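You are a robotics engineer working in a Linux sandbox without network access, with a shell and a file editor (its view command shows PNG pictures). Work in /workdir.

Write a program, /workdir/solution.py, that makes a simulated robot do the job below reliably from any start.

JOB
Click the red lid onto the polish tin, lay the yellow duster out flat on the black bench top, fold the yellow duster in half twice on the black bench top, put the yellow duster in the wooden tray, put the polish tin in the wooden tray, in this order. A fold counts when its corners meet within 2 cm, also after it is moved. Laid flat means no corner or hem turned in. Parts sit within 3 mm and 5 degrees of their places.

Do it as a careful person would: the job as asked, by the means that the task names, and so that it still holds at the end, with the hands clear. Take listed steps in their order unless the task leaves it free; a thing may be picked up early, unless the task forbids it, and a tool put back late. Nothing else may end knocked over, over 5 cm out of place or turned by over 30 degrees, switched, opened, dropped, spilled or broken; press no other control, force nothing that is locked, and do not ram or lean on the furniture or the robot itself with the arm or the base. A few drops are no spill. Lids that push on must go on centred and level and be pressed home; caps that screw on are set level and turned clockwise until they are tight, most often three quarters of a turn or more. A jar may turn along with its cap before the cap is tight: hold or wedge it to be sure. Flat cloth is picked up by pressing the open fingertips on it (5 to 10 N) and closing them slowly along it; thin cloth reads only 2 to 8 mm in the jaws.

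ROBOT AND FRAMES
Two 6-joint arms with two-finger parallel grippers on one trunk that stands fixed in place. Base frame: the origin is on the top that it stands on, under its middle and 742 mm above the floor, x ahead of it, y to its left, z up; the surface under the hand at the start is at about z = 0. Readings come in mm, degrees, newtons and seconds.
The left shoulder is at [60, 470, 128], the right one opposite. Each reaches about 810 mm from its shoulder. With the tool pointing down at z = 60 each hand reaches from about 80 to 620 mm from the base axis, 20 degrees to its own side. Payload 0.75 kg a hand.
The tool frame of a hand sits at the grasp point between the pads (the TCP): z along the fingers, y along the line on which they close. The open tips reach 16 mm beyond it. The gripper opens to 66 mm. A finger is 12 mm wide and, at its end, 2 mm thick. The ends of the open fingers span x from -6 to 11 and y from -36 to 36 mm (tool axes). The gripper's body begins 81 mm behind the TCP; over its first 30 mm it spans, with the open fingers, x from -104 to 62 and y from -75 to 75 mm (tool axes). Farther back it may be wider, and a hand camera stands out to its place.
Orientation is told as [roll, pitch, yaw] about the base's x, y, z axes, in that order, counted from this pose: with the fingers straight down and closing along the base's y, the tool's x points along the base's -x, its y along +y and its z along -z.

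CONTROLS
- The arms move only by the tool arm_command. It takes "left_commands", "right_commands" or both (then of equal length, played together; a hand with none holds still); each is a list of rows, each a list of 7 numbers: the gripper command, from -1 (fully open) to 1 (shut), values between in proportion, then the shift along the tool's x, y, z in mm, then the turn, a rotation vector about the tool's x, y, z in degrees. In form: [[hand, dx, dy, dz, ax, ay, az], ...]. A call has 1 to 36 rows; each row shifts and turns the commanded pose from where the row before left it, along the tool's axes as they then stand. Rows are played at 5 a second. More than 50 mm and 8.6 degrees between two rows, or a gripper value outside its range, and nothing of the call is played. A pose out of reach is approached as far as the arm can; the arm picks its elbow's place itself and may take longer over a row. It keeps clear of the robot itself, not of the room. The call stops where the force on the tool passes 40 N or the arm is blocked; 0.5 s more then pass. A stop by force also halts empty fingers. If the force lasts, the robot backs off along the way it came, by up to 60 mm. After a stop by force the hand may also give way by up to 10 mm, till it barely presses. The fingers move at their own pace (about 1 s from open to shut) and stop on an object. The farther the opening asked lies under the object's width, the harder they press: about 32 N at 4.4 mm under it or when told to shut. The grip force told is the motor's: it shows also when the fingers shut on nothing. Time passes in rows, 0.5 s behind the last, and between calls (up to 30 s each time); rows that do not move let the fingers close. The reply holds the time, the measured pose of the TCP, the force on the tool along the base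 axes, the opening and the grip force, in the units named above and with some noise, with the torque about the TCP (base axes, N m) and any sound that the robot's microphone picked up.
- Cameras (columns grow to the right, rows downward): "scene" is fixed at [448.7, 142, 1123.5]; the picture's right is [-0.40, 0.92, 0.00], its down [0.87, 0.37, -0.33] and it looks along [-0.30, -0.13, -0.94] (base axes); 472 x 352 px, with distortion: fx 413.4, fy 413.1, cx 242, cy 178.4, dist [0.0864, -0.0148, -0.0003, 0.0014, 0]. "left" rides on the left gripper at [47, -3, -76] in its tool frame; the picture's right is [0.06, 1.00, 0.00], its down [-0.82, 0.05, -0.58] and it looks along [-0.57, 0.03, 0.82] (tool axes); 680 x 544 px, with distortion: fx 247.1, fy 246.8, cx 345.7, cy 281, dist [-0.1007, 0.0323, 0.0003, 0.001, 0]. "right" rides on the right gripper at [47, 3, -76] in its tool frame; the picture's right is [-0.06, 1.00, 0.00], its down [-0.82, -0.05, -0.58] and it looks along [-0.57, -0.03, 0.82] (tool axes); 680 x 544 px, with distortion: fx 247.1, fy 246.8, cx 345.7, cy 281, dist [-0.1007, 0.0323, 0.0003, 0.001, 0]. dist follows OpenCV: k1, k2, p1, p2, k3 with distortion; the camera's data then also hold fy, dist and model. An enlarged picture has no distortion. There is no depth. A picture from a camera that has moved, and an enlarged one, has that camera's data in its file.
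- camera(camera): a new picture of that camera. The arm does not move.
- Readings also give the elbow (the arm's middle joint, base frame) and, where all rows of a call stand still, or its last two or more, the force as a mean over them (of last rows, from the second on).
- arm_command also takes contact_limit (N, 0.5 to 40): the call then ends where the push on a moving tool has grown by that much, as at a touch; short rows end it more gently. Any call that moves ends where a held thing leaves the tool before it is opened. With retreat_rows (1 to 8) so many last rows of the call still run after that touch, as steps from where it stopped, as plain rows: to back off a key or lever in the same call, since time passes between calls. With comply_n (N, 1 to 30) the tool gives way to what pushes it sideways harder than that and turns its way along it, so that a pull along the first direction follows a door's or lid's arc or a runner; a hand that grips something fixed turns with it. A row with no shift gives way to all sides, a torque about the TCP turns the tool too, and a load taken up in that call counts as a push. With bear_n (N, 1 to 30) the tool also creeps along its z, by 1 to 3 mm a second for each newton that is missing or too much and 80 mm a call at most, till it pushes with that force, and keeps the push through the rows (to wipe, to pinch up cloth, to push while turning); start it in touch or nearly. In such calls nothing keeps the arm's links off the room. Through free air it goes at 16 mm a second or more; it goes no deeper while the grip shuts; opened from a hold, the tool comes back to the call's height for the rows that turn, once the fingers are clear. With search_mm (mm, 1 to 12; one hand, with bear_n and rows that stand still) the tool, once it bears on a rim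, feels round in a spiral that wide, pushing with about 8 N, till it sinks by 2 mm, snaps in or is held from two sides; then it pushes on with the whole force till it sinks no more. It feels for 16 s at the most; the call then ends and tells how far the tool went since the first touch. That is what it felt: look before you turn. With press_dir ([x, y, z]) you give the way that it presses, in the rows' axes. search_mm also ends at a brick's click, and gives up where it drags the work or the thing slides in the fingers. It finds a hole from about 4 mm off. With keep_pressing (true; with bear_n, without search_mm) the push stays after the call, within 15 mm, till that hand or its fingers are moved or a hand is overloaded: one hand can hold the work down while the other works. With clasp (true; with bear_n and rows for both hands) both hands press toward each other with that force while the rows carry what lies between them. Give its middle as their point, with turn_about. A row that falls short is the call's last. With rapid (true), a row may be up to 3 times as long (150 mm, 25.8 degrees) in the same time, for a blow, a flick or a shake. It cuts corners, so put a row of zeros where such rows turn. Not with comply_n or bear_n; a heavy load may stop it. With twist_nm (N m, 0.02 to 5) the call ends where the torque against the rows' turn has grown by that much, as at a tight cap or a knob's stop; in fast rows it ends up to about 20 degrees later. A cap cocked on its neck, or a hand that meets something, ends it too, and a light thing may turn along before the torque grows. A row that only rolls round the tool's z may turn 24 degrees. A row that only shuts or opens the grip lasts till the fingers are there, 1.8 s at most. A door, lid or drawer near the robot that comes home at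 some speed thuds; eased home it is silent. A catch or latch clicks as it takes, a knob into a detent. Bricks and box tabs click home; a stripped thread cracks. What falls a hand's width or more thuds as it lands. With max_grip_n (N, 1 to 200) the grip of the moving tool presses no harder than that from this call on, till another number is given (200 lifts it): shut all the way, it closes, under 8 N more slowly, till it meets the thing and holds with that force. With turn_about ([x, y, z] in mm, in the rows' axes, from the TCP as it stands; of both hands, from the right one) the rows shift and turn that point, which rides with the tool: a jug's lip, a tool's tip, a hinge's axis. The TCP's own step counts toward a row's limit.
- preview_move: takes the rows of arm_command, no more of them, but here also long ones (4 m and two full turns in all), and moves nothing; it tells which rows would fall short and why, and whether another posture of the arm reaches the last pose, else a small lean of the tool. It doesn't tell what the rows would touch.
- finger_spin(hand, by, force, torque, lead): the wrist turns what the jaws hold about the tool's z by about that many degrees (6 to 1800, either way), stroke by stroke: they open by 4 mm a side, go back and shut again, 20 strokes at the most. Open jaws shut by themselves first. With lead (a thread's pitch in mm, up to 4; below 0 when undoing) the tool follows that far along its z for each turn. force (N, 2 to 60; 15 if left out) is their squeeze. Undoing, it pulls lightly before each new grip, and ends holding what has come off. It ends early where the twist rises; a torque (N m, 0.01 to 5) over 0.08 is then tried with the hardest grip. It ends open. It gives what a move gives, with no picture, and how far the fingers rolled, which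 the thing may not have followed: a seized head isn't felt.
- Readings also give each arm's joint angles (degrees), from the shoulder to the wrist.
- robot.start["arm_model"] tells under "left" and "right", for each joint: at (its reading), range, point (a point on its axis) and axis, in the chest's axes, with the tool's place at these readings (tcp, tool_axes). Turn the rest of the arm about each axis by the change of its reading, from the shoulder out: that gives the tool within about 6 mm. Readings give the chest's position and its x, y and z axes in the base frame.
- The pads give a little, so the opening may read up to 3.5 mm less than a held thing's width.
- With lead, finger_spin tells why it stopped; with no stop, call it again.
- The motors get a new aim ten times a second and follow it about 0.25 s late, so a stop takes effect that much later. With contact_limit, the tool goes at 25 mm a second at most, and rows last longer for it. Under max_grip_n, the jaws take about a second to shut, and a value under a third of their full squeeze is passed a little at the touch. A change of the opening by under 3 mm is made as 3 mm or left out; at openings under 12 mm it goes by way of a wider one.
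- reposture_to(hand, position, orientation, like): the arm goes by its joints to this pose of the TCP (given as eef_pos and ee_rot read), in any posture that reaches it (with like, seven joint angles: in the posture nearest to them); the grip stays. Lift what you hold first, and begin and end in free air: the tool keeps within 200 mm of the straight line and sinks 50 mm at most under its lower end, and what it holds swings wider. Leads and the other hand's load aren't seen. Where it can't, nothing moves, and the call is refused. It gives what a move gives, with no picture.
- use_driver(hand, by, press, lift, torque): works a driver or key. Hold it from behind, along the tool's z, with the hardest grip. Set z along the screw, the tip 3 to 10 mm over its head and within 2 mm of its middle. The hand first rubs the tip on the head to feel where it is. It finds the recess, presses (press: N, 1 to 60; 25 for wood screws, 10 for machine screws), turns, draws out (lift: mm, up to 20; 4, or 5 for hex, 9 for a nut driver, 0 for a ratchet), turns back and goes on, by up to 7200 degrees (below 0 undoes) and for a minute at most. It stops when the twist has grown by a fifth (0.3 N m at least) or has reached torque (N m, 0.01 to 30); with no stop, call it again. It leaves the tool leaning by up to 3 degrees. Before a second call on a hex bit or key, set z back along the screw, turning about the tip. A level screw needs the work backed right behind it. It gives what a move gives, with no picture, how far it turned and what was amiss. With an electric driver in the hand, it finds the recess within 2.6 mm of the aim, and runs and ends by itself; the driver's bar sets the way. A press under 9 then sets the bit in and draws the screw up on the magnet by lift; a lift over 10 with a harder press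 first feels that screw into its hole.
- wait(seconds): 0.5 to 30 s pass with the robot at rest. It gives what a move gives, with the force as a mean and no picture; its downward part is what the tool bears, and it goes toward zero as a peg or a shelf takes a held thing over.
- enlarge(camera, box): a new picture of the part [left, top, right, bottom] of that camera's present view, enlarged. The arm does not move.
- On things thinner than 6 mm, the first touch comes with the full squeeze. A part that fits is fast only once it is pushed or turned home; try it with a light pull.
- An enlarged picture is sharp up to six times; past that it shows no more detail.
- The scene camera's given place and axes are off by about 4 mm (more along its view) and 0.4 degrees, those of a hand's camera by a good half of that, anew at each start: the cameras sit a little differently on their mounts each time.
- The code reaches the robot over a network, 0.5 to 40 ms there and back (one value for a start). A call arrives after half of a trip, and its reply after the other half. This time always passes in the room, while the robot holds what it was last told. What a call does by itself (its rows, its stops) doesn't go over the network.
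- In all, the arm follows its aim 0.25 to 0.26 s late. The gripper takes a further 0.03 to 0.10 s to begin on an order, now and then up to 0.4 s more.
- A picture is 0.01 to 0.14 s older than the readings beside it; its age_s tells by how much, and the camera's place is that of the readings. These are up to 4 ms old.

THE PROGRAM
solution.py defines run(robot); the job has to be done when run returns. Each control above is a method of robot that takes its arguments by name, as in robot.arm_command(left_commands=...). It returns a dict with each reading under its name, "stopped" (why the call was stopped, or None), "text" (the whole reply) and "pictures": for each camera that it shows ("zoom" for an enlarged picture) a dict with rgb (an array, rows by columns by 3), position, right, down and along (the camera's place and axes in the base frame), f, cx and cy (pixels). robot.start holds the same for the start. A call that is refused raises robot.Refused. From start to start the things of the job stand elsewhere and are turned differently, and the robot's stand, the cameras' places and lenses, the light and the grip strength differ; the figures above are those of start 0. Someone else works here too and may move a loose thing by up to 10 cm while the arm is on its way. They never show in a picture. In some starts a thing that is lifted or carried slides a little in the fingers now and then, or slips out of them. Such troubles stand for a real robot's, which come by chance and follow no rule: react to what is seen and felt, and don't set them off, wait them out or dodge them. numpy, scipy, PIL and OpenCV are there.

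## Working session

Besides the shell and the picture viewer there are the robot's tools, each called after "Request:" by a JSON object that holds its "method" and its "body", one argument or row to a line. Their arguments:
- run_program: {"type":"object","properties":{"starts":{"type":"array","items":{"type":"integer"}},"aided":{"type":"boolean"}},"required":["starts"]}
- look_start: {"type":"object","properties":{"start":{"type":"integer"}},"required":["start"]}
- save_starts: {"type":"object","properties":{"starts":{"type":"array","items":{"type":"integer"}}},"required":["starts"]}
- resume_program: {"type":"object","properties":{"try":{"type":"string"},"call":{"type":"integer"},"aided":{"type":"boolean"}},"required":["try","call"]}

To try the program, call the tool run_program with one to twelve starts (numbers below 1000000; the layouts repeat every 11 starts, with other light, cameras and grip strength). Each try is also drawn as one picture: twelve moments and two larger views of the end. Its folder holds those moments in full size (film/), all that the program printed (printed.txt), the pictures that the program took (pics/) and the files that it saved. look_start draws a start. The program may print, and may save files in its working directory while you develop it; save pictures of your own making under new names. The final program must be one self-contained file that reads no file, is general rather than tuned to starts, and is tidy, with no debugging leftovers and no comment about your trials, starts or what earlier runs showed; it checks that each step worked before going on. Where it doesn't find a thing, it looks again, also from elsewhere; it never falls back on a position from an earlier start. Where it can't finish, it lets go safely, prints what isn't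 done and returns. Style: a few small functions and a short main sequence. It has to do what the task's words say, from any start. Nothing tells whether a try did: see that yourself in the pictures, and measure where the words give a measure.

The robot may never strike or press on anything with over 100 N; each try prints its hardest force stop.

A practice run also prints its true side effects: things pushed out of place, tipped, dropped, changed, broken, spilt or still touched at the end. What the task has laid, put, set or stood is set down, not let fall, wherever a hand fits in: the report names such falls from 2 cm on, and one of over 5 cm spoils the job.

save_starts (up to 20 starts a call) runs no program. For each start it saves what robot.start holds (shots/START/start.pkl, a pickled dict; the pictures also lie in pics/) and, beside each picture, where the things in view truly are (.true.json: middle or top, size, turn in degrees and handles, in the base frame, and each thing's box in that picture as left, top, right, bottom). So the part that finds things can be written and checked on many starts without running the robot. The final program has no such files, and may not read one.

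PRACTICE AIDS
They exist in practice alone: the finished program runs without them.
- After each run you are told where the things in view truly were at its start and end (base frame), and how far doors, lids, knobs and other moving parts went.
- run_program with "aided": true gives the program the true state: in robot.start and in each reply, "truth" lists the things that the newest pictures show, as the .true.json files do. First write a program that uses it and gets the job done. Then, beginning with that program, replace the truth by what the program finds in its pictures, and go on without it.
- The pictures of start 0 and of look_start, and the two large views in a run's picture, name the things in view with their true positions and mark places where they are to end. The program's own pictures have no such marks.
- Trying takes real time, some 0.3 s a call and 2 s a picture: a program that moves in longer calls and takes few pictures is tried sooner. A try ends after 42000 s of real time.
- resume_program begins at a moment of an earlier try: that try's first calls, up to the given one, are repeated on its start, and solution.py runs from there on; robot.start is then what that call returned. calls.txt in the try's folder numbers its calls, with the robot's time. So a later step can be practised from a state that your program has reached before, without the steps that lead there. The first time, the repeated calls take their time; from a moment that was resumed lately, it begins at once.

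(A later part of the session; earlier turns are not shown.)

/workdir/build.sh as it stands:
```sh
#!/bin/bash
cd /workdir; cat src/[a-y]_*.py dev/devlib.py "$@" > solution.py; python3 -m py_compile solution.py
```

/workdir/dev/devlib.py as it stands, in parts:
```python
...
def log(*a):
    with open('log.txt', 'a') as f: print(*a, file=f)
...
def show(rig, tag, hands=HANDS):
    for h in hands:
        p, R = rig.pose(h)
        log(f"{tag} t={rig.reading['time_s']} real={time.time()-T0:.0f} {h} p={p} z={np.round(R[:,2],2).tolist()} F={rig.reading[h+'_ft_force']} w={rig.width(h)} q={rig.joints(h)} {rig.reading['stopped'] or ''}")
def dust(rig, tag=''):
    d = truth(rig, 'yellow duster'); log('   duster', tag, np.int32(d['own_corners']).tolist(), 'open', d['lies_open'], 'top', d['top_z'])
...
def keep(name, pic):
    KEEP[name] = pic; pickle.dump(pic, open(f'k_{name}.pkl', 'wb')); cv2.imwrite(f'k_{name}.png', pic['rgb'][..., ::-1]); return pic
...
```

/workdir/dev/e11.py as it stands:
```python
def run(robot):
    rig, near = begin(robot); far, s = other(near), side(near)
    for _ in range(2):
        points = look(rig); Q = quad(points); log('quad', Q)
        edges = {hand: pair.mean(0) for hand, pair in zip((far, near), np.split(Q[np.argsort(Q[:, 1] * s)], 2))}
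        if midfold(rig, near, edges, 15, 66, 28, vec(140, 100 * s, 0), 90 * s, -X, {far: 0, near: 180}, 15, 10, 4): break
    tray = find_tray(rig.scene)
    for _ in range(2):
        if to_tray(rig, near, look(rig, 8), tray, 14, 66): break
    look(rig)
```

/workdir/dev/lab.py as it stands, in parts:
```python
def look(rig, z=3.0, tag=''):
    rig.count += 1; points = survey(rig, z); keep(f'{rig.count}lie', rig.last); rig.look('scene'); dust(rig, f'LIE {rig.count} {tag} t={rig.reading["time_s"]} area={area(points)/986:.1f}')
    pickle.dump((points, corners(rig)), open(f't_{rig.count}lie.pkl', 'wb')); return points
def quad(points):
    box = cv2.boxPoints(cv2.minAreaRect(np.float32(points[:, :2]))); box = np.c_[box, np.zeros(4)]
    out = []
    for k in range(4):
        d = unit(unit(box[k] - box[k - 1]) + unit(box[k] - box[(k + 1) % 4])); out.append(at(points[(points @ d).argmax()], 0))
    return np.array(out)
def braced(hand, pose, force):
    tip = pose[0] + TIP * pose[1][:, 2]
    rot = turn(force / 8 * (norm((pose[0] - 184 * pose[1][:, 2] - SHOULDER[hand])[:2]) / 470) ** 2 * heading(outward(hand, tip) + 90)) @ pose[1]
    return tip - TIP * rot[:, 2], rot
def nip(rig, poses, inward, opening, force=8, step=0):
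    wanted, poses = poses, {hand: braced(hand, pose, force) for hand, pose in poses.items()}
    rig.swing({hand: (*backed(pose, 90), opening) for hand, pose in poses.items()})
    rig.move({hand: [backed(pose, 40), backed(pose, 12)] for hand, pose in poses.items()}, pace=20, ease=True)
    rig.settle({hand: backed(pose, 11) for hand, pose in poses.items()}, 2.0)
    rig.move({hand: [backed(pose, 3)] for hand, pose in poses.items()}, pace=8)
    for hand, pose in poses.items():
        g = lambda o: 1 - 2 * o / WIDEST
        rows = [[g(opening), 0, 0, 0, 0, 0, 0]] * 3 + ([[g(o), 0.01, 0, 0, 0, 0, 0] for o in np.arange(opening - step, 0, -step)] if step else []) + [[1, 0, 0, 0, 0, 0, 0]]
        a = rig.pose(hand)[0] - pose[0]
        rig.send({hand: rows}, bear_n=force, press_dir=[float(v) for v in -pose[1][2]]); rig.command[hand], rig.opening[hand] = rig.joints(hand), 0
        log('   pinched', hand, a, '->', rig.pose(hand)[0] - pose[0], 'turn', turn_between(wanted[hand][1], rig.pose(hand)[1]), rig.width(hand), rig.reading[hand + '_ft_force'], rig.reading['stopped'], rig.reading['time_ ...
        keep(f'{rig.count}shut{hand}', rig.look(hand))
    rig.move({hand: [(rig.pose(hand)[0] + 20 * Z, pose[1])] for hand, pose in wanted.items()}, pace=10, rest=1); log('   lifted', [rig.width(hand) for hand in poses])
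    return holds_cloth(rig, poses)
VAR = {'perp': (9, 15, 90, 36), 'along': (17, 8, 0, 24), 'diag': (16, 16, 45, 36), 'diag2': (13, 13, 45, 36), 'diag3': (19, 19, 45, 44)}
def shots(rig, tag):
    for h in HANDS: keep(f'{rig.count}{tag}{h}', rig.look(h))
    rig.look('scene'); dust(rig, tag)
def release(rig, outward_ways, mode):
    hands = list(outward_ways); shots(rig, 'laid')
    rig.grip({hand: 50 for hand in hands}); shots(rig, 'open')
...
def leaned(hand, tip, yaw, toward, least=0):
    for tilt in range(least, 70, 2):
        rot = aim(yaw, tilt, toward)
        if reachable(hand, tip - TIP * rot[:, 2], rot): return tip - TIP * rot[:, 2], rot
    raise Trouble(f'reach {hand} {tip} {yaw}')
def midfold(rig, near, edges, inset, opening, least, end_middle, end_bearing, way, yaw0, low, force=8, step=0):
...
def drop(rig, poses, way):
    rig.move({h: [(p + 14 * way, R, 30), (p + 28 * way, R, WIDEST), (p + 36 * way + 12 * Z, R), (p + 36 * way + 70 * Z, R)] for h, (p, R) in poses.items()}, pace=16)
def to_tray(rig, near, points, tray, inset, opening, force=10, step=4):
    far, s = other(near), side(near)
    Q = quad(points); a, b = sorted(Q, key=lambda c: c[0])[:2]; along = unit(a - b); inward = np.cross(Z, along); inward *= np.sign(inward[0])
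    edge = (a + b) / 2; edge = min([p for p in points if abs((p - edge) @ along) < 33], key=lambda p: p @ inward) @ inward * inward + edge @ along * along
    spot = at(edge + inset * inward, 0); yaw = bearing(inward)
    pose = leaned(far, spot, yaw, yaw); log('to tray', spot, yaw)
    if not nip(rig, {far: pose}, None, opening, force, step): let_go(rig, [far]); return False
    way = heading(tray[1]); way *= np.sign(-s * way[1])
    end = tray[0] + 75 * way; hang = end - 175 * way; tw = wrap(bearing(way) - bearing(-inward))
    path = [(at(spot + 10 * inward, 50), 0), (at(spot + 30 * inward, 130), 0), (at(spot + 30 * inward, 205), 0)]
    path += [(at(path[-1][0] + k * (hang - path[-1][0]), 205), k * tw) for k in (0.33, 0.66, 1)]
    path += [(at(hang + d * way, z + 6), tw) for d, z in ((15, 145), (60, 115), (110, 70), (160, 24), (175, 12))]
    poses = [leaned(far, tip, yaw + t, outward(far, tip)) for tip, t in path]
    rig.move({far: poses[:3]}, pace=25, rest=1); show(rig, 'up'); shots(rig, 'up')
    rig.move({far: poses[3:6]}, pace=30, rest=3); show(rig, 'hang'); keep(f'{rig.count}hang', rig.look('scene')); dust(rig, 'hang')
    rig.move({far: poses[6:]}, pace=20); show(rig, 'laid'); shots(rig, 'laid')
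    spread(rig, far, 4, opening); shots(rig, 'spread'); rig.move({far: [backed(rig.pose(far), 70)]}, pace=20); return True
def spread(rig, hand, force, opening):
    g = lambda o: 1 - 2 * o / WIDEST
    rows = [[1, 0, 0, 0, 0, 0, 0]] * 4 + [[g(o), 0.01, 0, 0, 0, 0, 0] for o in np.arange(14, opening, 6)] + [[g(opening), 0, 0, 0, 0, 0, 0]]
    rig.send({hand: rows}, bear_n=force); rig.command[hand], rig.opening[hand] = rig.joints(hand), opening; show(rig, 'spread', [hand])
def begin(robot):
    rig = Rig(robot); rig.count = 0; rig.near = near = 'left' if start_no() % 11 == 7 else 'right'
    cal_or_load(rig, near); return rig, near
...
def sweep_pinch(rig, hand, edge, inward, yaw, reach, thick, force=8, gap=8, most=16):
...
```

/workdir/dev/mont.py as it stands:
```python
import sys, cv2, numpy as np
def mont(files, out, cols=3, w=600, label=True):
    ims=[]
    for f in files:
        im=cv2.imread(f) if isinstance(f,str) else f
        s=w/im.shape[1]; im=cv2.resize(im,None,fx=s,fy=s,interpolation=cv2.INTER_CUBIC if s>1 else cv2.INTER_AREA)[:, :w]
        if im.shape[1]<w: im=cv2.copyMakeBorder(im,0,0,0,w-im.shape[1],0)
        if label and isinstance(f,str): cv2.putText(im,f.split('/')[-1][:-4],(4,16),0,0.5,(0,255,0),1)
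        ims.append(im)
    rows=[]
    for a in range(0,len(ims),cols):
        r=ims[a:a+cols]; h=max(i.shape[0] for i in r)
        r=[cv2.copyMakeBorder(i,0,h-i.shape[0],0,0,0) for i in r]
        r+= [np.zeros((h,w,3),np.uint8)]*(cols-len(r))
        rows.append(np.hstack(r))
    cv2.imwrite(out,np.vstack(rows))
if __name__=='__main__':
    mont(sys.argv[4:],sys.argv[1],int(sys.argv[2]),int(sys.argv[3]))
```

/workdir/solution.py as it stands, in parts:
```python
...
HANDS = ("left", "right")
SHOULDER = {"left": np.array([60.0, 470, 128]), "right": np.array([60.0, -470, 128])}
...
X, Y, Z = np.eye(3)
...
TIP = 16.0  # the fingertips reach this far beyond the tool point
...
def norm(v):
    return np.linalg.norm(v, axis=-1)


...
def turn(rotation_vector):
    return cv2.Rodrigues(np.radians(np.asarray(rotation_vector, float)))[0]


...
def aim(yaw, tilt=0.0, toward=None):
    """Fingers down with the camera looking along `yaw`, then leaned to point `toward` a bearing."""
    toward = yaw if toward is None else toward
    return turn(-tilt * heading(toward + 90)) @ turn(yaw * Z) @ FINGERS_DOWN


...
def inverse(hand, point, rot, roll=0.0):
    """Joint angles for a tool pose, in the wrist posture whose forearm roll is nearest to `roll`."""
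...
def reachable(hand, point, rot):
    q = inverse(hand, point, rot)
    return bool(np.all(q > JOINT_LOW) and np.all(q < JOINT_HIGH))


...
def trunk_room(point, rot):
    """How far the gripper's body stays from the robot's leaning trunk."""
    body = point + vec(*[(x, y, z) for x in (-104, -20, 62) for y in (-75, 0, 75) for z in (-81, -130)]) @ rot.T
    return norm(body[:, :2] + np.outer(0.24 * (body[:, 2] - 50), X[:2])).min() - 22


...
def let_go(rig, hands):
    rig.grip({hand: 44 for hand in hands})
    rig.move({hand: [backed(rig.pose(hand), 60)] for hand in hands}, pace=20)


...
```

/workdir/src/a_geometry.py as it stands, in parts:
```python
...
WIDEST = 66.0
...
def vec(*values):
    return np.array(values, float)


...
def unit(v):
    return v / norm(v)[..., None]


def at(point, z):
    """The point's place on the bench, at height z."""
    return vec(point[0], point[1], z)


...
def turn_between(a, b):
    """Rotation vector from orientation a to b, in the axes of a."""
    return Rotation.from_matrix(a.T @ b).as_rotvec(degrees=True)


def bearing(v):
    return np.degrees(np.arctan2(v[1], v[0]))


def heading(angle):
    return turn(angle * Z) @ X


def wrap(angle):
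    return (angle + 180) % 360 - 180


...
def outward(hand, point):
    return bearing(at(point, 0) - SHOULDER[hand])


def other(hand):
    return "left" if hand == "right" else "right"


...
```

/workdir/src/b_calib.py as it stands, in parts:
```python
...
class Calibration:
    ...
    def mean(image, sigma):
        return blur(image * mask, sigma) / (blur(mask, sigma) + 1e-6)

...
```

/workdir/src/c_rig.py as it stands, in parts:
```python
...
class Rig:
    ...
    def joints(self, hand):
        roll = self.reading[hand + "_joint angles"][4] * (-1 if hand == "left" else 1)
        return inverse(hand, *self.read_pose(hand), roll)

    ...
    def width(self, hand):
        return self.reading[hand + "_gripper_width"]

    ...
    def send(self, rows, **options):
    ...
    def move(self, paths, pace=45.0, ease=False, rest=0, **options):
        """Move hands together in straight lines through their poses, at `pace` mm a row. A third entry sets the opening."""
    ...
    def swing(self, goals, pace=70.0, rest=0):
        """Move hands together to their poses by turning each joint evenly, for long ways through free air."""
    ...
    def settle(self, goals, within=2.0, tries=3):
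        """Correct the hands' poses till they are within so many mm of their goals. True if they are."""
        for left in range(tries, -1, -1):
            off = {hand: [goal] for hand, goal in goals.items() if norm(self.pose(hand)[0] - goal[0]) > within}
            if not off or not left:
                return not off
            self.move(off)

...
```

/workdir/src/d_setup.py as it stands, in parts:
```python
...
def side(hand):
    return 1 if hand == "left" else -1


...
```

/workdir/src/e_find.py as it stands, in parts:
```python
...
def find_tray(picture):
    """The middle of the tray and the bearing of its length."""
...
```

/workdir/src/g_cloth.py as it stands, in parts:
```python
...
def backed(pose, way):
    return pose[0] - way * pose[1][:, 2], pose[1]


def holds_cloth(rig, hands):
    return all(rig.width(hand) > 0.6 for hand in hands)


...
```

View /workdir/v/a.png

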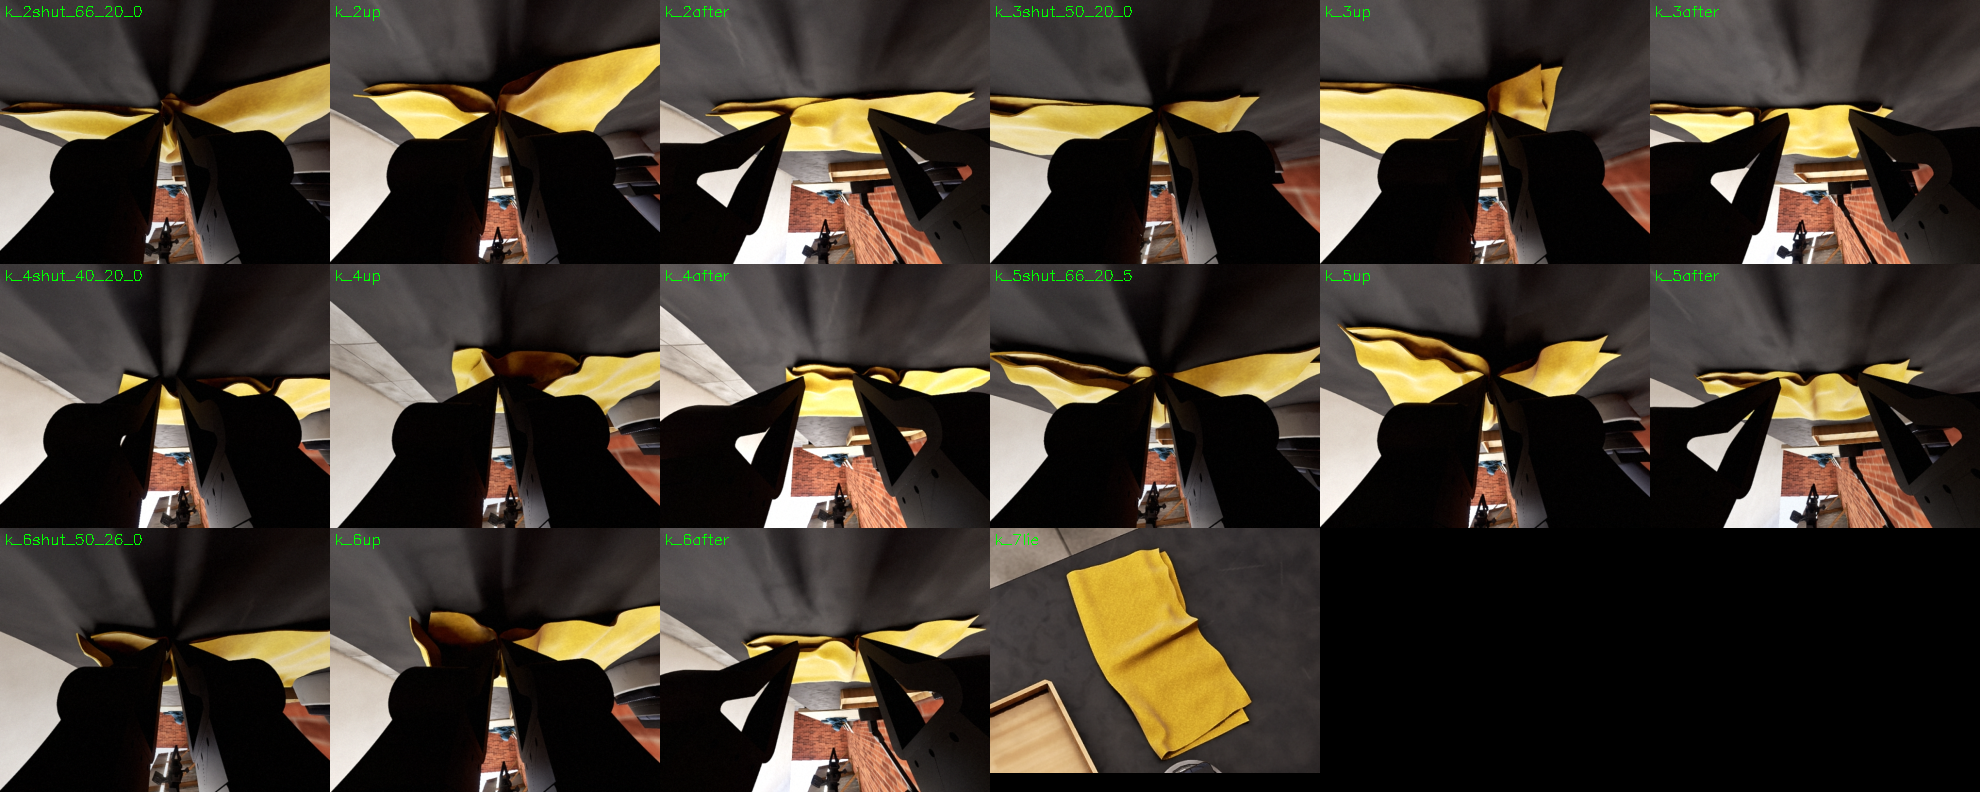

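```bash
cd /workdir && python3 - <<'E'
s=open('dev/lab.py').read()
i=s.index('def nip(rig'); j=s.index('VAR = ')
s=s[:i]+'''def nip(rig, poses, inward, opening, force=8, step=0):
    wanted, poses = poses, {hand: braced(hand, pose, force) for hand, pose in poses.items()}
    rig.swing({hand: (*backed(pose, 90), opening) for hand, pose in poses.items()})
    rig.move({hand: [backed(pose, 40), (pose[0] + 14 * Z, pose[1])] for hand, pose in poses.items()}, pace=20, ease=True)
    rig.settle({hand: (pose[0] + 13 * Z, pose[1]) for hand, pose in poses.items()}, 2.0)
    rig.move({hand: [(pose[0] + 3 * Z, pose[1])] for hand, pose in poses.items()}, pace=8)
    rows = [[1 - 2 * o / WIDEST, 0, 0, 0, 0, 0, 0] for o in [opening] * 6 + [0]]
    a = {hand: rig.pose(hand)[0] - pose[0] for hand, pose in poses.items()}
    down = -np.mean([pose[1][2] for pose in poses.values()], 0)
    try: rig.send({hand: rows for hand in poses}, bear_n=force, press_dir=[float(v) for v in down])
    except rig.robot.Refused as e:
        log('refused', e)
        for hand in list(poses)[::-1]: rig.send({hand: rows}, bear_n=force, press_dir=[float(v) for v in down])
    for hand, pose in poses.items():
        rig.command[hand], rig.opening[hand] = rig.joints(hand), 0
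        log('   pinched', hand, a[hand], '->', rig.pose(hand)[0] - pose[0], 'turn', turn_between(wanted[hand][1], rig.pose(hand)[1]), rig.width(hand), rig.reading[hand + '_ft_force'], rig.reading['stopped'], rig.reading['time_s'])
        keep(f'{rig.count}shut{hand}', rig.look(hand))
    dust(rig, 'shut')
    rig.move({hand: [(pose[0] + 25 * Z, pose[1])] for hand, pose in wanted.items()}, pace=10, rest=1); log('   lifted', [rig.width(hand) for hand in poses])
    return holds_cloth(rig, poses)
'''+s[j:]
i=s.index('def to_tray'); j=s.index('def spread')
s=s[:i]+'''def to_tray(rig, near, points, tray, reach, force):
    far, s = other(near), side(near)
    Q = quad(points); a, b = sorted(Q, key=lambda c: c[0])[:2]; along = unit(a - b); inward = np.cross(Z, along); inward *= np.sign(inward[0])
    edge = (a + b) / 2; edge = min([p for p in points if abs((p - edge) @ along) < 12], key=lambda p: p @ inward) @ inward * inward + edge @ along * along
    yaw = bearing(inward) + 90 * s; log('to tray', edge, yaw)
    sweep_pinch(rig, far, at(edge - 2 * inward, 0), inward, yaw, reach, 7, force); keep(f'{rig.count}shut', rig.look(far)); dust(rig, 'shut')
    spot = at(edge + reach * inward, 0)
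    way = heading(tray[1]); way *= -np.sign(way[0])
    end = tray[0] + 85 * way; hang = end - 165 * way; tw = wrap(bearing(way) - bearing(-inward))
    path = [(at(spot + 10 * inward, 50), 0), (at(spot + 40 * inward, 120), 0), (at(spot + 50 * inward, 190), 0)]
    path += [(at(path[-1][0] + k * (hang - path[-1][0]), 190), k * tw) for k in (0.33, 0.66, 1)]
    path += [(at(hang + d * way, z + 6), tw) for d, z in ((10, 135), (55, 105), (105, 62), (150, 22), (165, 14))]
    poses = [leaned(far, tip, yaw + t, outward(far, tip)) for tip, t in path]
    rig.move({far: poses[:3]}, pace=25, rest=1); show(rig, 'up', [far]); shots(rig, 'up')
    rig.move({far: poses[3:6]}, pace=30, rest=3); show(rig, 'hang', [far]); keep(f'{rig.count}hang', rig.look('scene')); dust(rig, 'hang')
    rig.move({far: poses[6:]}, pace=20); show(rig, 'laid', [far]); shots(rig, 'laid')
    drop(rig, {far: poses[-1]}, 0.7 * way); return True
'''+s[j:]
open('dev/lab.py','w').write(s)
open('dev/e11.py','w').write('''def run(robot):
    rig, near = begin(robot); far, s = other(near), side(near)
    points = look(rig); Q = quad(points); log('quad', Q)
    edges = {hand: pair.mean(0) for hand, pair in zip((far, near), np.split(Q[np.argsort(Q[:, 1] * s)], 2))}
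    for hand, sign in ((far, -1), (near, 1)):
        row = points[abs(points[:, 0] - edges[hand][0]) < 40]; edges[hand][1] = s * sign * np.median((row[:, 1] * s * sign)[row[:, 1] * s * sign > (row[:, 1] * s * sign).mean()])
    midfold(rig, near, edges, 12, 60, 28, vec(160, 65 * s, 0), 90 * s, -X, {far: 0, near: 180}, 15, 20)
    tray = find_tray(rig.scene)
    to_tray(rig, near, look(rig, 6), tray, 48, 14)
    look(rig, 10)
''')
E
./build.sh dev/lab.py dev/e11.py
```

```text
(no output)
```

Request:
{"method": "resume_program", "body": {
  "try": "016_start6",
  "call": 266,
  "aided": true
}}

```text
start 6: the program ran to its end; ended at 386 s after 54 calls; force stops 0; side effects: none; picture: runs/021_start6/film.png
truly, at the start (base frame, mm): polish tin middle [251.0, -212.0, 18.0], turned 168.0 degrees; polish tin lid middle [300.0, -333.0, 7.0], turned -88.0 degrees; yellow duster middle [-196.0, -110.0, 25.0], its own corners [[-164.0, -148.0, 1.0], [-145.0, -19.0, 2.0], [-147.0, -116.0, 59.0], [-212.0, -218.0, 7.0]], 18% lying open; black bench top top [90.0, -100.0, 0.0], turned 90.0 degrees; wooden tray top [73.0, 220.0, 6.0], turned 91.0 degrees
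truly, at the end (base frame, mm): polish tin middle [303.0, -550.0, 18.0], turned 94.0 degrees; polish tin lid middle [303.0, -550.0, 33.0], turned -140.0 degrees; yellow duster middle [13.0, 239.0, 19.0], its own corners [[149.0, 244.0, 7.0], [-18.0, 180.0, 7.0], [35.0, 169.0, 35.0], [127.0, 217.0, 18.0]], 28% lying open; black bench top top [90.0, -100.0, 0.0], turned 90.0 degrees; wooden tray top [46.0, 218.0, 6.0], turned 91.0 degrees; wooden tray middle [46.0, 218.0, 14.0], turned 91.0 degrees
```

```bash
cd /workdir; cut -c1-220 runs/021_start6/log.txt; R=runs/021_start6; python3 dev/mont.py v/a.png 5 400 $(ls -tr $R/k_*.png | grep -v -E "2.*right")
```

```text
   duster LIE 1  t=326.4 area=48.4 [[66, -170, 4], [71, -176, 4], [385, -154, 18], [381, -157, 9]] open 0.49 top 24.0
quad [[  72.5  -33.5    0. ]
 [  72.3 -176.1    0. ]
 [ 389.2 -159.4    0. ]
 [ 376.3   -8.     0. ]]
midfold {'right': array([ 230.2, -159.5,    0. ]), 'left': array([224.9, -27.8,   0. ])} [array([-67.9,  26.4, 100.3, -19.7,  28.1,  35.1]), array([-50.8,  23.6,  69.9, -19.1,  65.4,  44. ]), array([-74.8,  17.8, 111.5, 
   pinched left [-0.9 -0.8  8.2] -> [  2.3 -14.1   6.3] turn [-0.6 -2.4 -0.3] 6.1 [-3.3, 6.1, 23.0] None 341.0
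   pinched right [0.7 1.6 4.3] -> [-0.7  8.7  3.7] turn [ 0.2 -0.9 -0.2] 3.0 [-4.3, -1.8, 18.2] None 341.0
   duster shut [[105, -177, 2], [110, -180, 3], [356, -167, 9], [356, -163, 6]] open 0.38 top 30.0
   lifted [3.1, 2.5]
up t=344.7 real=183 left p=[220.5 -21.6 167.6] z=[-0.0, -0.44, -0.9] F=[-0.3, -8.6, -3.0] w=3.0 q=[-67.8  15.7  84.6 -12.8  55.9  24.8] 
up t=344.7 real=183 right p=[ 226.5 -166.   180. ] z=[-0.03, 0.46, -0.89] F=[-0.7, 8.5, -6.1] w=2.5 q=[ 49.1 -14.6 119.   25.7  57.4 -49.5] 
   duster up [[213, -159, 8], [209, -184, 44], [244, -174, 40], [238, -168, 37]] open 0.08 top 179.0
hang t=347.5 real=222 left p=[355.3   6.7 185.9] z=[-0.01, -0.46, -0.89] F=[-6.4, 1.2, -2.6] w=3.0 q=[-50.8  23.8  69.  -20.2  66.7  44.2] 
hang t=347.5 real=222 right p=[ 357.8 -137.7  183.3] z=[-0.01, 0.47, -0.88] F=[-5.8, 1.0, -2.8] w=2.5 q=[ 37.    5.6  95.8  28.   63.5 -58.5] 
   duster hang [[355, -113, 10], [347, -146, 45], [383, -131, 43], [379, -128, 41]] open 0.08 top 182.0
laid t=351.7 real=279 left p=[169.9   5.9  35.8] z=[0.02, -0.49, -0.87] F=[0.8, -9.1, 1.7] w=3.0 q=[-73.5  17.1 111.6 -17.6  23.5  29.4] 
laid t=351.7 real=279 right p=[ 167.9 -139.8   32.6] z=[0.02, 0.47, -0.88] F=[2.7, 12.5, -0.4] w=2.5 q=[ 64.6  -1.6 138.7  35.2  19.6 -49.7] 
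   duster laid [[314, -118, 1], [273, -151, 7], [295, -136, 16], [294, -134, 13]] open 0.24 top 33.0
   duster LIE 2  t=359.0 area=25.8 [[315, -118, 1], [274, -152, 5], [295, -138, 14], [294, -136, 11]] open 0.28 top 25.0
to tray [143.  -61.7   0. ] -91.55575999111613
sweep left 48 7 14 err [-27.2  -5.   -4.2] [ 0.1 -1.9  1.7] w 10.0 None
   duster shut [[317, -118, 1], [277, -153, 6], [292, -139, 14], [297, -135, 12]] open 0.27 top 28.0
up t=373.3 real=417 left p=[270.  -54.2 181.8] z=[0.07, -0.16, -0.99] F=[5.1, -12.8, 1.5] w=9.4 q=[-67.9  38.7  41.   -0.9  90.2  21.3] 
   duster up [[319, -90, 1], [249, -141, 34], [293, -104, 33], [298, -104, 11]] open 0.12 top 183.0
hang t=376.9 real=462 left p=[118.  221.2 207.3] z=[0.01, -0.03, -1.0] F=[2.0, -4.2, 1.6] w=9.4 q=[-76.4 -20.9 115.4  -1.1  83.6  13.6] 
   duster hang [[195, 215, 7], [118, 171, 46], [127, 194, 50], [178, 197, 18]] open 0.13 top 206.0
laid t=380.4 real=507 left p=[-47.4 223.   34.8] z=[0.01, 0.0, -1.0] F=[2.7, 5.1, 1.5] w=9.4 q=[-113.5   -3.5  134.5   -0.6   49.1  -24.3] 
   duster laid [[175, 246, 7], [8, 183, 10], [40, 168, 37], [153, 217, 17]] open 0.26 top 55.0
   duster LIE 3  t=386.1 area=28.2 [[149, 244, 7], [-18, 180, 7], [35, 169, 35], [127, 217, 18]] open 0.28 top 53.0
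```

View /workdir/v/a.png

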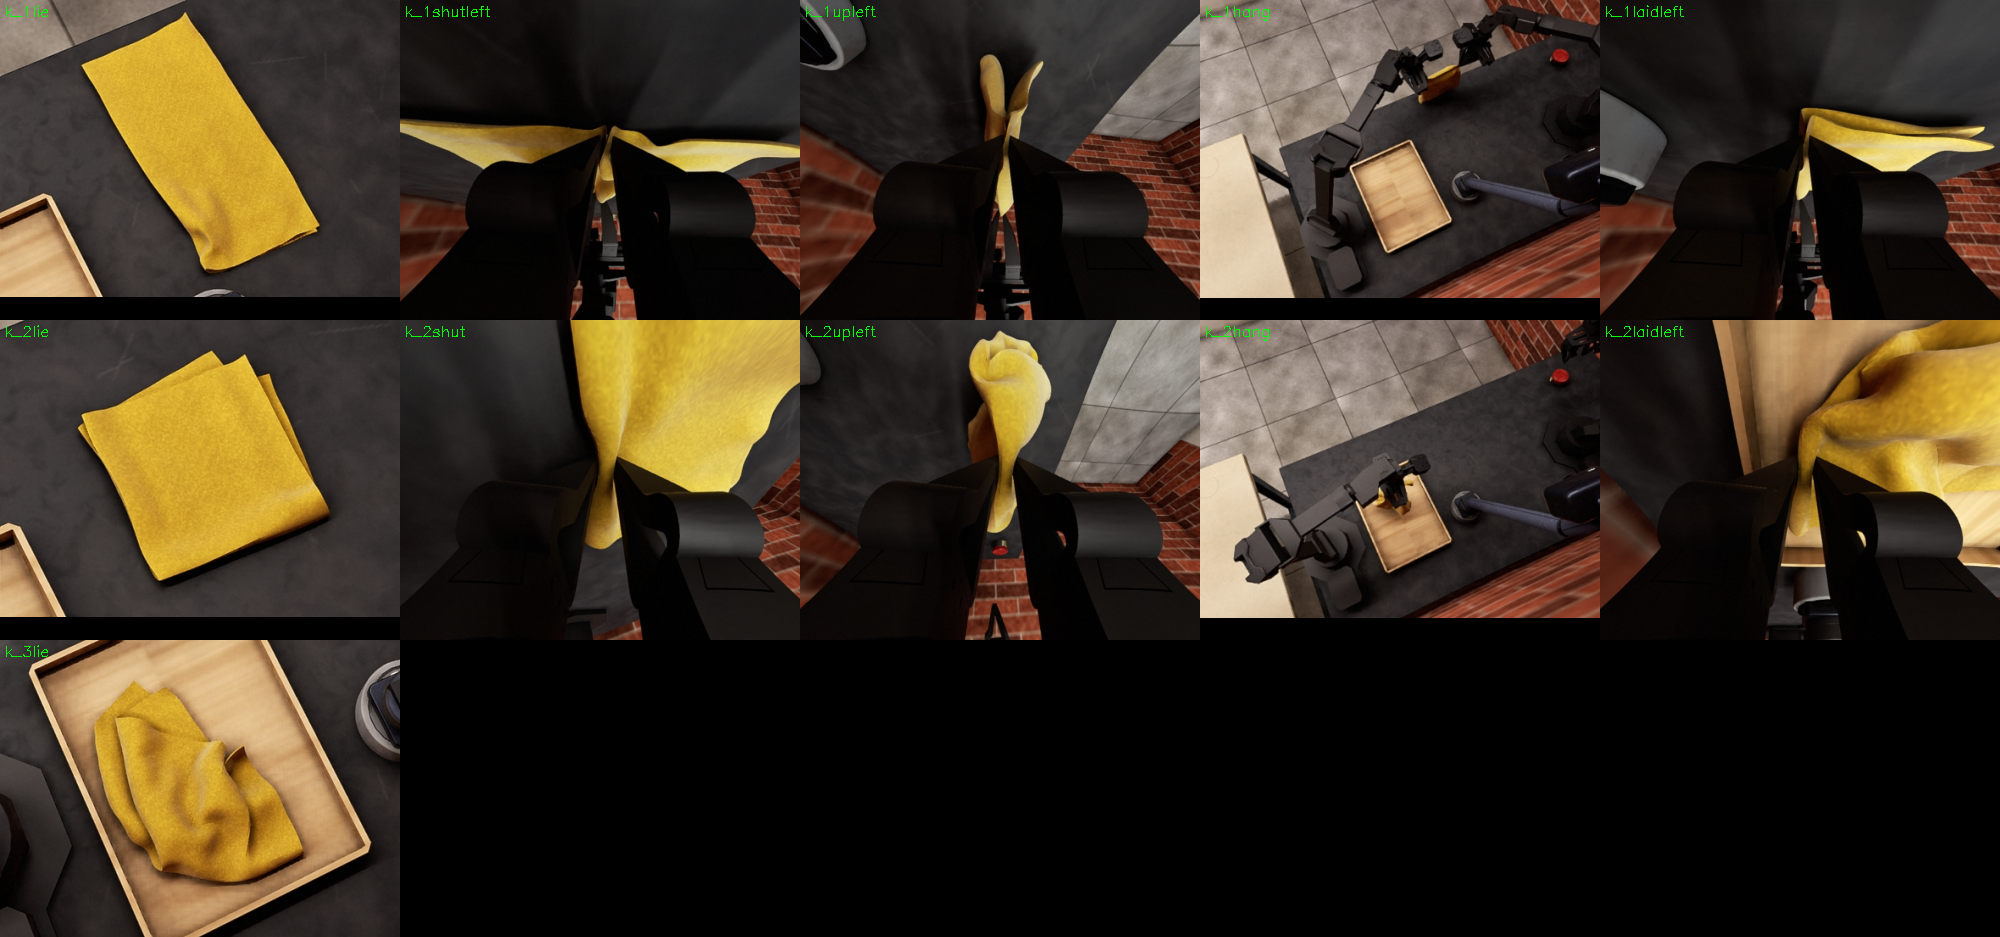

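```bash
cd /workdir && cat > /tmp/chk.py <<'E'
import runpy,numpy as np
S=runpy.run_path('/workdir/solution.py'); globals().update(S['run'].__globals__)
trays=[((218,224),6),((145,232),7),((203,213),-4),((78,219),5),((213,179),-5),((188,238),17),((73,220),1),((235,248),7),((132,213),5),((206,222),14),((189,247),9)]
def arm_room(hand,p,R):
    w=p-200*R[:,2]; pts=np.array([w+(SHOULDER[hand]+vec(0,0,250)-w)*k for k in (0,.2,.4)]+[p-130*R[:,2],p-165*R[:,2]])
    return norm(pts[:,:2]+np.outer(0.24*(pts[:,2]-50),X[:2])).min()-22
for ln,lf in ((46,8),(40,14)):
  print('leans',ln,lf)
  for c,b in trays:
    c=vec(*c,0); way=-heading(b); line=heading(b+90); out=[]
    mid=c-15*line; end=mid+min(90,(mid[0]-75))*way
    for d,z in ((165,190),(155,141),(60,68),(0,20)):
        m=at(end-d*way,z); row=[]
        for hand,sg,lean in (('right',-1,ln),('left',1,lf)):
            R=aim(b-90*sg,lean); tip=m+sg*57*line; p=tip-TIP*R[:,2]; q=inverse(hand,p,R)
            row.append(('' if reachable(hand,p,R) else 'XX'+str(np.int32(q)))+f'{q[2]:.0f}/{q[4]:.0f}/{trunk_room(p,R):.0f}/{arm_room(hand,p,R):.0f}')
        out.append(' '.join(row))
    print(c[:2],' | '.join(out))
E
python3 /tmp/chk.py
```

```text
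leans 46 8
[218. 224.] 45/58/257/319 110/79/312/438 | 57/48/236/309 120/69/293/421 | 81/27/124/218 140/53/201/337 | 90/16/53/147 149/41/156/292
[145. 232.] 51/53/208/284 119/80/274/405 | 61/44/187/268 128/70/256/389 | 82/24/77/170 145/54/177/314 | 89/13/11/100 152/41/147/278
[203. 213.] 66/43/209/291 108/80/286/420 | 74/35/187/274 117/70/268/404 | 87/18/79/171 139/54/192/330 | 91/9/8/101 150/41/163/295
[ 78. 219.] 57/50/201/281 117/79/268/399 | 67/41/179/265 127/70/250/384 | 85/22/69/162 144/54/172/309 | 91/11/4/92 151/41/144/275
[213. 179.] 76/40/214/306 102/79/277/409 | 84/32/192/287 111/70/259/391 | 96/14/80/174 133/53/173/311 | 100/5/10/103 143/41/137/272
[188. 238.] XX[ 62  58  11  31  75 -42]11/76/266/313 119/79/303/423 | XX[ 63  51  34  34  62 -51]35/62/244/303 128/70/284/406 | 74/37/132/225 144/54/187/318 | 87/26/62/154 149/41/136/271
[ 73. 220.] 64/45/188/273 115/79/263/397 | 72/36/167/257 125/70/246/381 | 87/19/59/150 143/54/173/310 | 91/9/-12/81 151/41/150/278
[235. 248.] XX[ 61  58  11  26  72 -35]11/72/282/322 111/80/340/458 | 38/56/260/311 120/70/321/450 | 71/32/149/237 141/54/230/365 | 81/21/80/172 151/42/183/320
[132. 213.] 61/48/199/284 116/79/261/392 | 70/40/177/268 125/69/244/376 | 88/21/66/160 143/53/163/300 | 94/10/-0/89 149/41/134/265
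[206. 222.] XX[ 60  49  27  31  68 -45]28/69/271/324 114/78/307/426 | 47/57/249/314 123/69/287/409 | 79/34/138/230 140/53/188/319 | 91/23/67/159 147/40/134/270
[189. 247.] XX[ 64  47  31  27  62 -38]31/63/243/301 117/80/303/432 | 48/51/222/291 127/70/286/416 | 75/30/111/204 145/55/199/336 | 85/18/44/134 153/42/160/295
leans 40 14
[218. 224.] XX[ 62  47  28  22  69 -34]29/70/260/315 114/75/319/446 | 47/57/239/304 123/65/300/429 | 75/35/127/221 143/49/211/347 | 84/24/56/151 153/35/167/305
[145. 232.] 38/64/211/282 122/76/282/414 | 52/53/190/266 131/66/265/398 | 76/33/80/174 149/50/188/325 | 84/22/13/106 156/36/159/292
[203. 213.] 57/54/212/290 111/76/295/430 | 67/44/191/273 120/67/278/414 | 81/28/83/177 143/50/203/342 | 85/19/14/108 154/36/176/308
[ 78. 219.] 47/60/204/279 121/76/276/409 | 58/50/182/263 130/66/259/393 | 79/31/72/166 148/49/183/321 | 86/20/6/98 155/35/156/288
[213. 179.] 69/50/217/304 105/75/286/418 | 77/41/195/288 114/66/267/400 | 91/24/83/178 137/48/184/323 | 95/15/14/108 147/35/150/285
[188. 238.] XX[ 63  57  11  26  80 -40]11/81/268/308 122/75/309/430 | XX[ 64  61  11  26  76 -41]11/77/247/297 132/65/291/414 | 68/43/135/227 148/48/195/328 | 82/30/64/156 153/35/146/283
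[ 73. 220.] 54/55/192/271 119/76/272/407 | 64/46/170/255 128/66/255/391 | 81/28/63/156 147/49/185/322 | 86/19/-7/87 155/35/163/292
[235. 248.] XX[ 62  57  11  22  77 -33]11/78/285/318 114/76/347/468 | XX[ 62  61  11  22  73 -34]11/74/263/307 123/67/329/458 | 64/40/152/234 145/50/239/375 | 76/28/84/177 155/36/194/332
[132. 213.] 52/58/202/282 119/75/269/401 | 63/48/180/265 129/65/252/385 | 82/29/69/164 147/48/174/312 | 89/19/4/94 153/34/146/278
[206. 222.] XX[ 61  57  11  25  80 -39]11/81/273/319 118/74/312/433 | XX[ 62  49  34  27  66 -45]34/66/252/308 127/64/293/416 | 73/40/140/232 144/47/196/328 | 86/28/69/161 151/34/144/281
[189. 247.] XX[ 65  56  11  21  77 -31]11/78/246/297 121/76/311/440 | XX[ 66  49  34  22  62 -37]35/62/225/286 130/67/294/425 | 69/38/114/205 149/50/209/347 | 79/26/47/139 157/36/172/308
```

```bash
cd /workdir && cat > dev/e14.py <<'E'
def tipped(tip, rot): return tip - TIP * rot[:, 2], rot
def fold2(rig, near, points, insets, opening, force, lean, tilt, end, shift):
    far, s = other(near), side(near)
    box = cv2.boxPoints(cv2.minAreaRect(np.float32(points[:, :2]))); box = np.c_[box, np.zeros(4)]
    Q = quad(points); Q = Q[np.argsort(Q[:, 1] * s)]; a, b = sorted(Q[2:], key=lambda c: c[0]); along = unit(b - a); line = np.cross(Z, along); line *= np.sign(line[1] * s)
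    mid = Q.mean(0) + shift * along; row = (points[abs((points - mid) @ along) < 36] - mid) @ line
    lo, hi = np.median(row[row < 0]) - 2 + insets[0], np.median(row[row > 0]) + 2 - insets[1]
    mid, span, b0 = mid + (lo + hi) / 2 * line, hi - lo, bearing(line); tw = wrap(90 * s - b0); way = -X; hang = end - 190 * way
    log('fold2', mid, span, b0)
    path = [(at(mid, 0), 0, 0), (at(mid, 90), 0, 0), (at(mid, 170), 0, 0), (at((mid + hang) / 2, 170), tw / 2, 0), (at(hang, 170), tw, 0)]
    path += [(at(hang + d * way, z), tw, k * tilt) for d, z, k in ((5, 148, 0), (55, 122, 0.2), (115, 70, 0.6), (170, 26, 1), (190, 14, 1))]
    poses = {hand: [tipped(m + sign * (span - 5 * (k > 0)) / 2 * heading(b0 + t), turn(-ti * heading(bearing(-way) + 90)) @ aim(b0 + t + 90 + 90 * sign, lean)) for k, (m, t, ti) in enumerate(path)] for hand, sign in ((near, 1), (far, -1))}
    log('reach', [[reachable(h, *p) for p in poses[h]] for h in HANDS], [int(trunk_room(*poses[h][-1])) for h in HANDS])
    if not nip(rig, {h: poses[h][0] for h in HANDS}, None, opening, force): let_go(rig, HANDS); return False
    rig.move({h: poses[h][1:5] for h in HANDS}, pace=28, rest=3); show(rig, 'hang'); shots(rig, 'hang')
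    rig.move({h: poses[h][5:] for h in HANDS}, pace=22); show(rig, 'laid'); shots(rig, 'laid')
    if tilt: rig.move({h: [(p + 8 * way, R, 22), (p + 20 * way + 4 * Z, R, 30), backed((p + 26 * way + 4 * Z, R), 35), backed((p + 26 * way + 30 * Z, R), 60)] for h in HANDS for p, R in [poses[h][-1]]}, pace=14)
    else: drop(rig, {h: poses[h][-1] for h in HANDS}, way)
    return True
def slide_in(rig, near, points, tray, opening, force, height):
    far, s = other(near), side(near)
    Q = quad(points); a, b = sorted(Q, key=lambda c: c[1] * s)[:2]; along = unit(a - b); inward = np.cross(Z, along); inward *= np.sign(inward[1] * s)
    mid = Q.mean(0); edge = mid + ((points[abs((points - mid) @ along) < 12] - mid) @ inward).min() * inward
    spot = at(edge + (opening / 2 - 12) * inward, 0); facing_ = bearing(inward)
    def pose(tip, b): return tipped(tip, aim(b - 90 * s, 5, b))
    if not nip(rig, {far: pose(spot, facing_)}, None, opening, force): let_go(rig, [far]); return False
    way = heading(tray[1] + 90); way *= np.sign(-s * way[1]); length = np.cross(Z, way)
    rim = tray[0] - 113 * way + np.clip((spot - tray[0]) @ length, -55, 55) * length; b1 = facing_ + wrap(bearing(-way) - facing_)
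    before = rim - 25 * way; log('slide', spot, rim)
    path = [pose(at(spot + 0.25 * (before - spot), 45), facing_), pose(at(before, height), b1)] + [pose(at(rim + d * way, z), b1) for d, z in ((45, height), (105, 26), (165, 21))]
    for k, p in enumerate(path):
        rig.move({far: [p]}, pace=18)
        if k: show(rig, f'slide{k}', [far]); keep(f'{rig.count}slide{k}', rig.look(far)); dust(rig)
    p, R = path[-1]; rig.move({far: [(p + 8 * way, R, 26), (p + 18 * way, R, 46), (p + 22 * way + 14 * Z, R), (p + 22 * way + 70 * Z, R)]}, pace=14); return True
def run(robot):
    rig, near = begin(robot); far, s = other(near), side(near)
    v = int(os.getcwd().split('/')[-1][:3]) % 2; log('variant', v)
    points = look(rig); tray = find_tray(rig.scene)
    fold2(rig, near, points, (16, 20), 56, 20, 32, (35, 0)[v], vec(205, 65 * s, 0), 0)
    slide_in(rig, near, look(rig, 6), tray, 56, 16, (70, 55)[v])
    look(rig, 10)
E
./build.sh dev/lab.py dev/e14.py; ls runs | tail -3; cat > /tmp/chk.py <<'E'
import runpy,numpy as np,pickle,os
os.makedirs('/tmp/022_start6',exist_ok=True); os.chdir('/tmp/022_start6'); open('log.txt','w')
S=runpy.run_path('/workdir/solution.py'); G=S['run'].__globals__; globals().update({k:v for k,v in G.items() if not k.startswith('__')})
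class R:
    count=0
    def move(s,paths,**k):
        for h in paths: print(h,[np.int32(inverse(h,*p[:2])).tolist() for p in paths[h]],[int(trunk_room(*p[:2])) for p in paths[h]])
    def look(s,*a): return None
G['nip']=lambda *a:True
for f in ('show','shots','keep','dust'): G[f]=lambda *a:None
fold2(R(),'right',pickle.load(open('/workdir/runs/021_start6/t_1lie.pkl','rb'))[0],(16,20),56,20,32,35,vec(205,-65,0),0)
slide_in(R(),'right',pickle.load(open('/workdir/runs/021_start6/t_2lie.pkl','rb'))[0]+vec(45,0,0),(vec(70,222,0),2),56,16,70)
print(open('log.txt').read())
E
python3 /tmp/chk.py
```

```text
019_start6
020_start6
021_start6
left [[-67, 17, 97, -17, 36, 30], [-67, 12, 87, -13, 49, 25], [-56, 18, 79, -19, 55, 39], [-47, 27, 64, -23, 64, 48]] [156, 174, 262, 350]
right [[49, -8, 130, 35, 39, -68], [49, -14, 120, 27, 53, -56], [40, -2, 107, 29, 57, -63], [34, 10, 91, 29, 62, -65]] [206, 223, 293, 369]
left [[-47, 27, 69, -24, 60, 50], [-54, 19, 87, -18, 44, 47], [-66, 15, 106, 11, 20, 19], [-80, 19, 116, 82, 23, -53], [-83, 20, 117, 85, 25, -59]] [339, 270, 163, 59, 37]
right [[35, 10, 95, 30, 58, -67], [41, 2, 111, 28, 42, -67], [56, -2, 131, 10, 13, -49], [75, 2, 143, 67, -21, -98], [80, 4, 145, 66, -25, -93]] [359, 287, 187, 107, 91]
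left [[-84, 20, 117, 84, 26, -59], [-86, 20, 117, 82, 27, -58], [-90, 13, 121, 76, 30, -54], [-92, 6, 121, 64, 34, -42]] [29, 19, 0, 2]
right [[82, 4, 145, 68, -26, -93], [85, 3, 145, 74, -27, -96], [90, -5, 148, 89, -29, -109], [94, -16, 147, -69, 34, 48]] [86, 80, 90, 102]
left [[-67, 26, 85, -2, 63, -65]] [174]
left [[-79, 8, 107, 0, 59, -80]] [79]
left [[-77, -3, 122, -1, 55, -78]] [108]
left [[-74, -8, 138, -1, 45, -75]] [148]
left [[-70, -19, 149, -2, 44, -70]] [200]
left [[-69, -20, 151, -2, 45, -70], [-68, -22, 152, -2, 45, -68], [-68, -26, 151, -2, 50, -68], [-68, -33, 144, -1, 64, -69]] [208, 217, 222, 227]
fold2 [227.4 -91.5   0. ] 123.72097730119182 -86.98619420505153
reach [[True, True, True, True, True, True, True, True, True, True], [True, True, True, True, True, True, True, True, True, True]] [37, 91]
slide [269.   -3.2   0. ] [128.9 111.    0. ]
```

```bash
cd /workdir && sed -i 's/way = -X; hang/way = X; hang/; s/vec(205, 65 \* s, 0), 0)/vec(300, 65 * s, 0), 0)/' dev/e14.py && ./build.sh dev/lab.py dev/e14.py && sed -i 's/vec(205,-65,0)/vec(300,-65,0)/; s/+vec(45,0,0)/+vec(10,0,0)/' /tmp/chk.py && python3 /tmp/chk.py
```

```text
left [[-67, 17, 97, -17, 36, 30], [-67, 12, 87, -13, 49, 25], [-74, 6, 95, -10, 46, 18], [-82, 2, 101, -5, 44, 10]] [156, 174, 120, 68]
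right [[49, -8, 130, 35, 39, -68], [49, -14, 120, 27, 53, -56], [62, -19, 124, 20, 48, -38], [77, -21, 126, 9, 44, -17]] [206, 223, 164, 108]
left [[-81, 3, 104, -7, 40, 12], [-70, 8, 103, -24, 41, 31], [-57, 21, 97, -44, 51, 52], [-48, 37, 83, -51, 65, 57], [-46, 40, 79, -51, 66, 57]] [68, 124, 196, 257, 273]
right [[76, -19, 129, 11, 39, -19], [61, -12, 128, 30, 42, -45], [45, 5, 121, 47, 52, -68], [35, 23, 108, 51, 66, -73], [33, 27, 104, 50, 67, -74]] [108, 159, 239, 312, 327]
left [[-45, 41, 77, -50, 67, 57], [-44, 42, 74, -50, 69, 56], [-41, 41, 72, -48, 74, 55], [-39, 38, 69, -46, 79, 52]] [280, 293, 326, 352]
right [[33, 28, 102, 49, 68, -74], [32, 29, 99, 48, 69, -73], [28, 28, 96, 46, 75, -71], [26, 25, 92, 44, 81, -67]] [335, 346, 380, 406]
left [[-71, 24, 87, -1, 62, -68]] [148]
left [[-79, 8, 107, 0, 59, -80]] [79]
left [[-77, -3, 122, -1, 55, -78]] [108]
left [[-74, -8, 138, -1, 45, -75]] [148]
left [[-70, -19, 149, -2, 44, -70]] [200]
left [[-69, -20, 151, -2, 45, -70], [-68, -22, 152, -2, 45, -68], [-68, -26, 151, -2, 50, -68], [-68, -33, 144, -1, 64, -69]] [208, 217, 222, 227]
fold2 [227.4 -91.5   0. ] 123.72097730119182 -86.98619420505153
reach [[True, True, True, True, True, True, True, True, True, True], [True, True, True, True, True, True, True, True, True, True]] [273, 327]
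slide [234.   -3.2   0. ] [128.9 111.    0. ]
```

Request:
{"method": "resume_program", "body": {
  "try": "016_start6",
  "call": 266,
  "aided": true
}}

```text
start 6: the program ran to its end; ended at 382 s after 52 calls; force stops 0; side effects: none; picture: runs/022_start6/film.png
truly, at the start (base frame, mm): polish tin middle [251.0, -212.0, 18.0], turned 168.0 degrees; polish tin lid middle [300.0, -333.0, 7.0], turned -88.0 degrees; yellow duster middle [-196.0, -110.0, 25.0], its own corners [[-164.0, -148.0, 1.0], [-145.0, -19.0, 2.0], [-147.0, -116.0, 59.0], [-212.0, -218.0, 7.0]], 18% lying open; black bench top top [90.0, -100.0, 0.0], turned 90.0 degrees; wooden tray top [73.0, 220.0, 6.0], turned 91.0 degrees
truly, at the end (base frame, mm): polish tin middle [303.0, -550.0, 18.0], turned 94.0 degrees; polish tin lid middle [303.0, -550.0, 33.0], turned -140.0 degrees; yellow duster middle [128.0, 227.0, 14.0], its own corners [[30.0, 180.0, 12.0], [47.0, 170.0, 9.0], [77.0, 134.0, 7.0], [52.0, 157.0, 7.0]], 28% lying open; black bench top top [90.0, -100.0, 0.0], turned 90.0 degrees; wooden tray top [73.0, 220.0, 6.0], turned 91.0 degrees; wooden tray middle [73.0, 220.0, 14.0], turned 91.0 degrees
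```

Request:
{"method": "resume_program", "body": {
  "try": "016_start6",
  "call": 266,
  "aided": true
}}

```text
start 6: the program ran to its end; ended at 380 s after 50 calls; force stops 0; side effects: none; picture: runs/023_start6/film.png
truly, at the start (base frame, mm): polish tin middle [251.0, -212.0, 18.0], turned 168.0 degrees; polish tin lid middle [300.0, -333.0, 7.0], turned -88.0 degrees; yellow duster middle [-196.0, -110.0, 25.0], its own corners [[-164.0, -148.0, 1.0], [-145.0, -19.0, 2.0], [-147.0, -116.0, 59.0], [-212.0, -218.0, 7.0]], 18% lying open; black bench top top [90.0, -100.0, 0.0], turned 90.0 degrees; wooden tray top [73.0, 220.0, 6.0], turned 91.0 degrees
truly, at the end (base frame, mm): polish tin middle [303.0, -550.0, 18.0], turned 94.0 degrees; polish tin lid middle [303.0, -550.0, 33.0], turned -140.0 degrees; yellow duster middle [128.0, 221.0, 15.0], its own corners [[35.0, 157.0, 11.0], [84.0, 118.0, 7.0], [106.0, 128.0, 7.0], [90.0, 167.0, 9.0]], 28% lying open; black bench top top [90.0, -100.0, 0.0], turned 90.0 degrees; wooden tray top [73.0, 220.0, 6.0], turned 91.0 degrees; wooden tray middle [73.0, 220.0, 14.0], turned 91.0 degrees
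```

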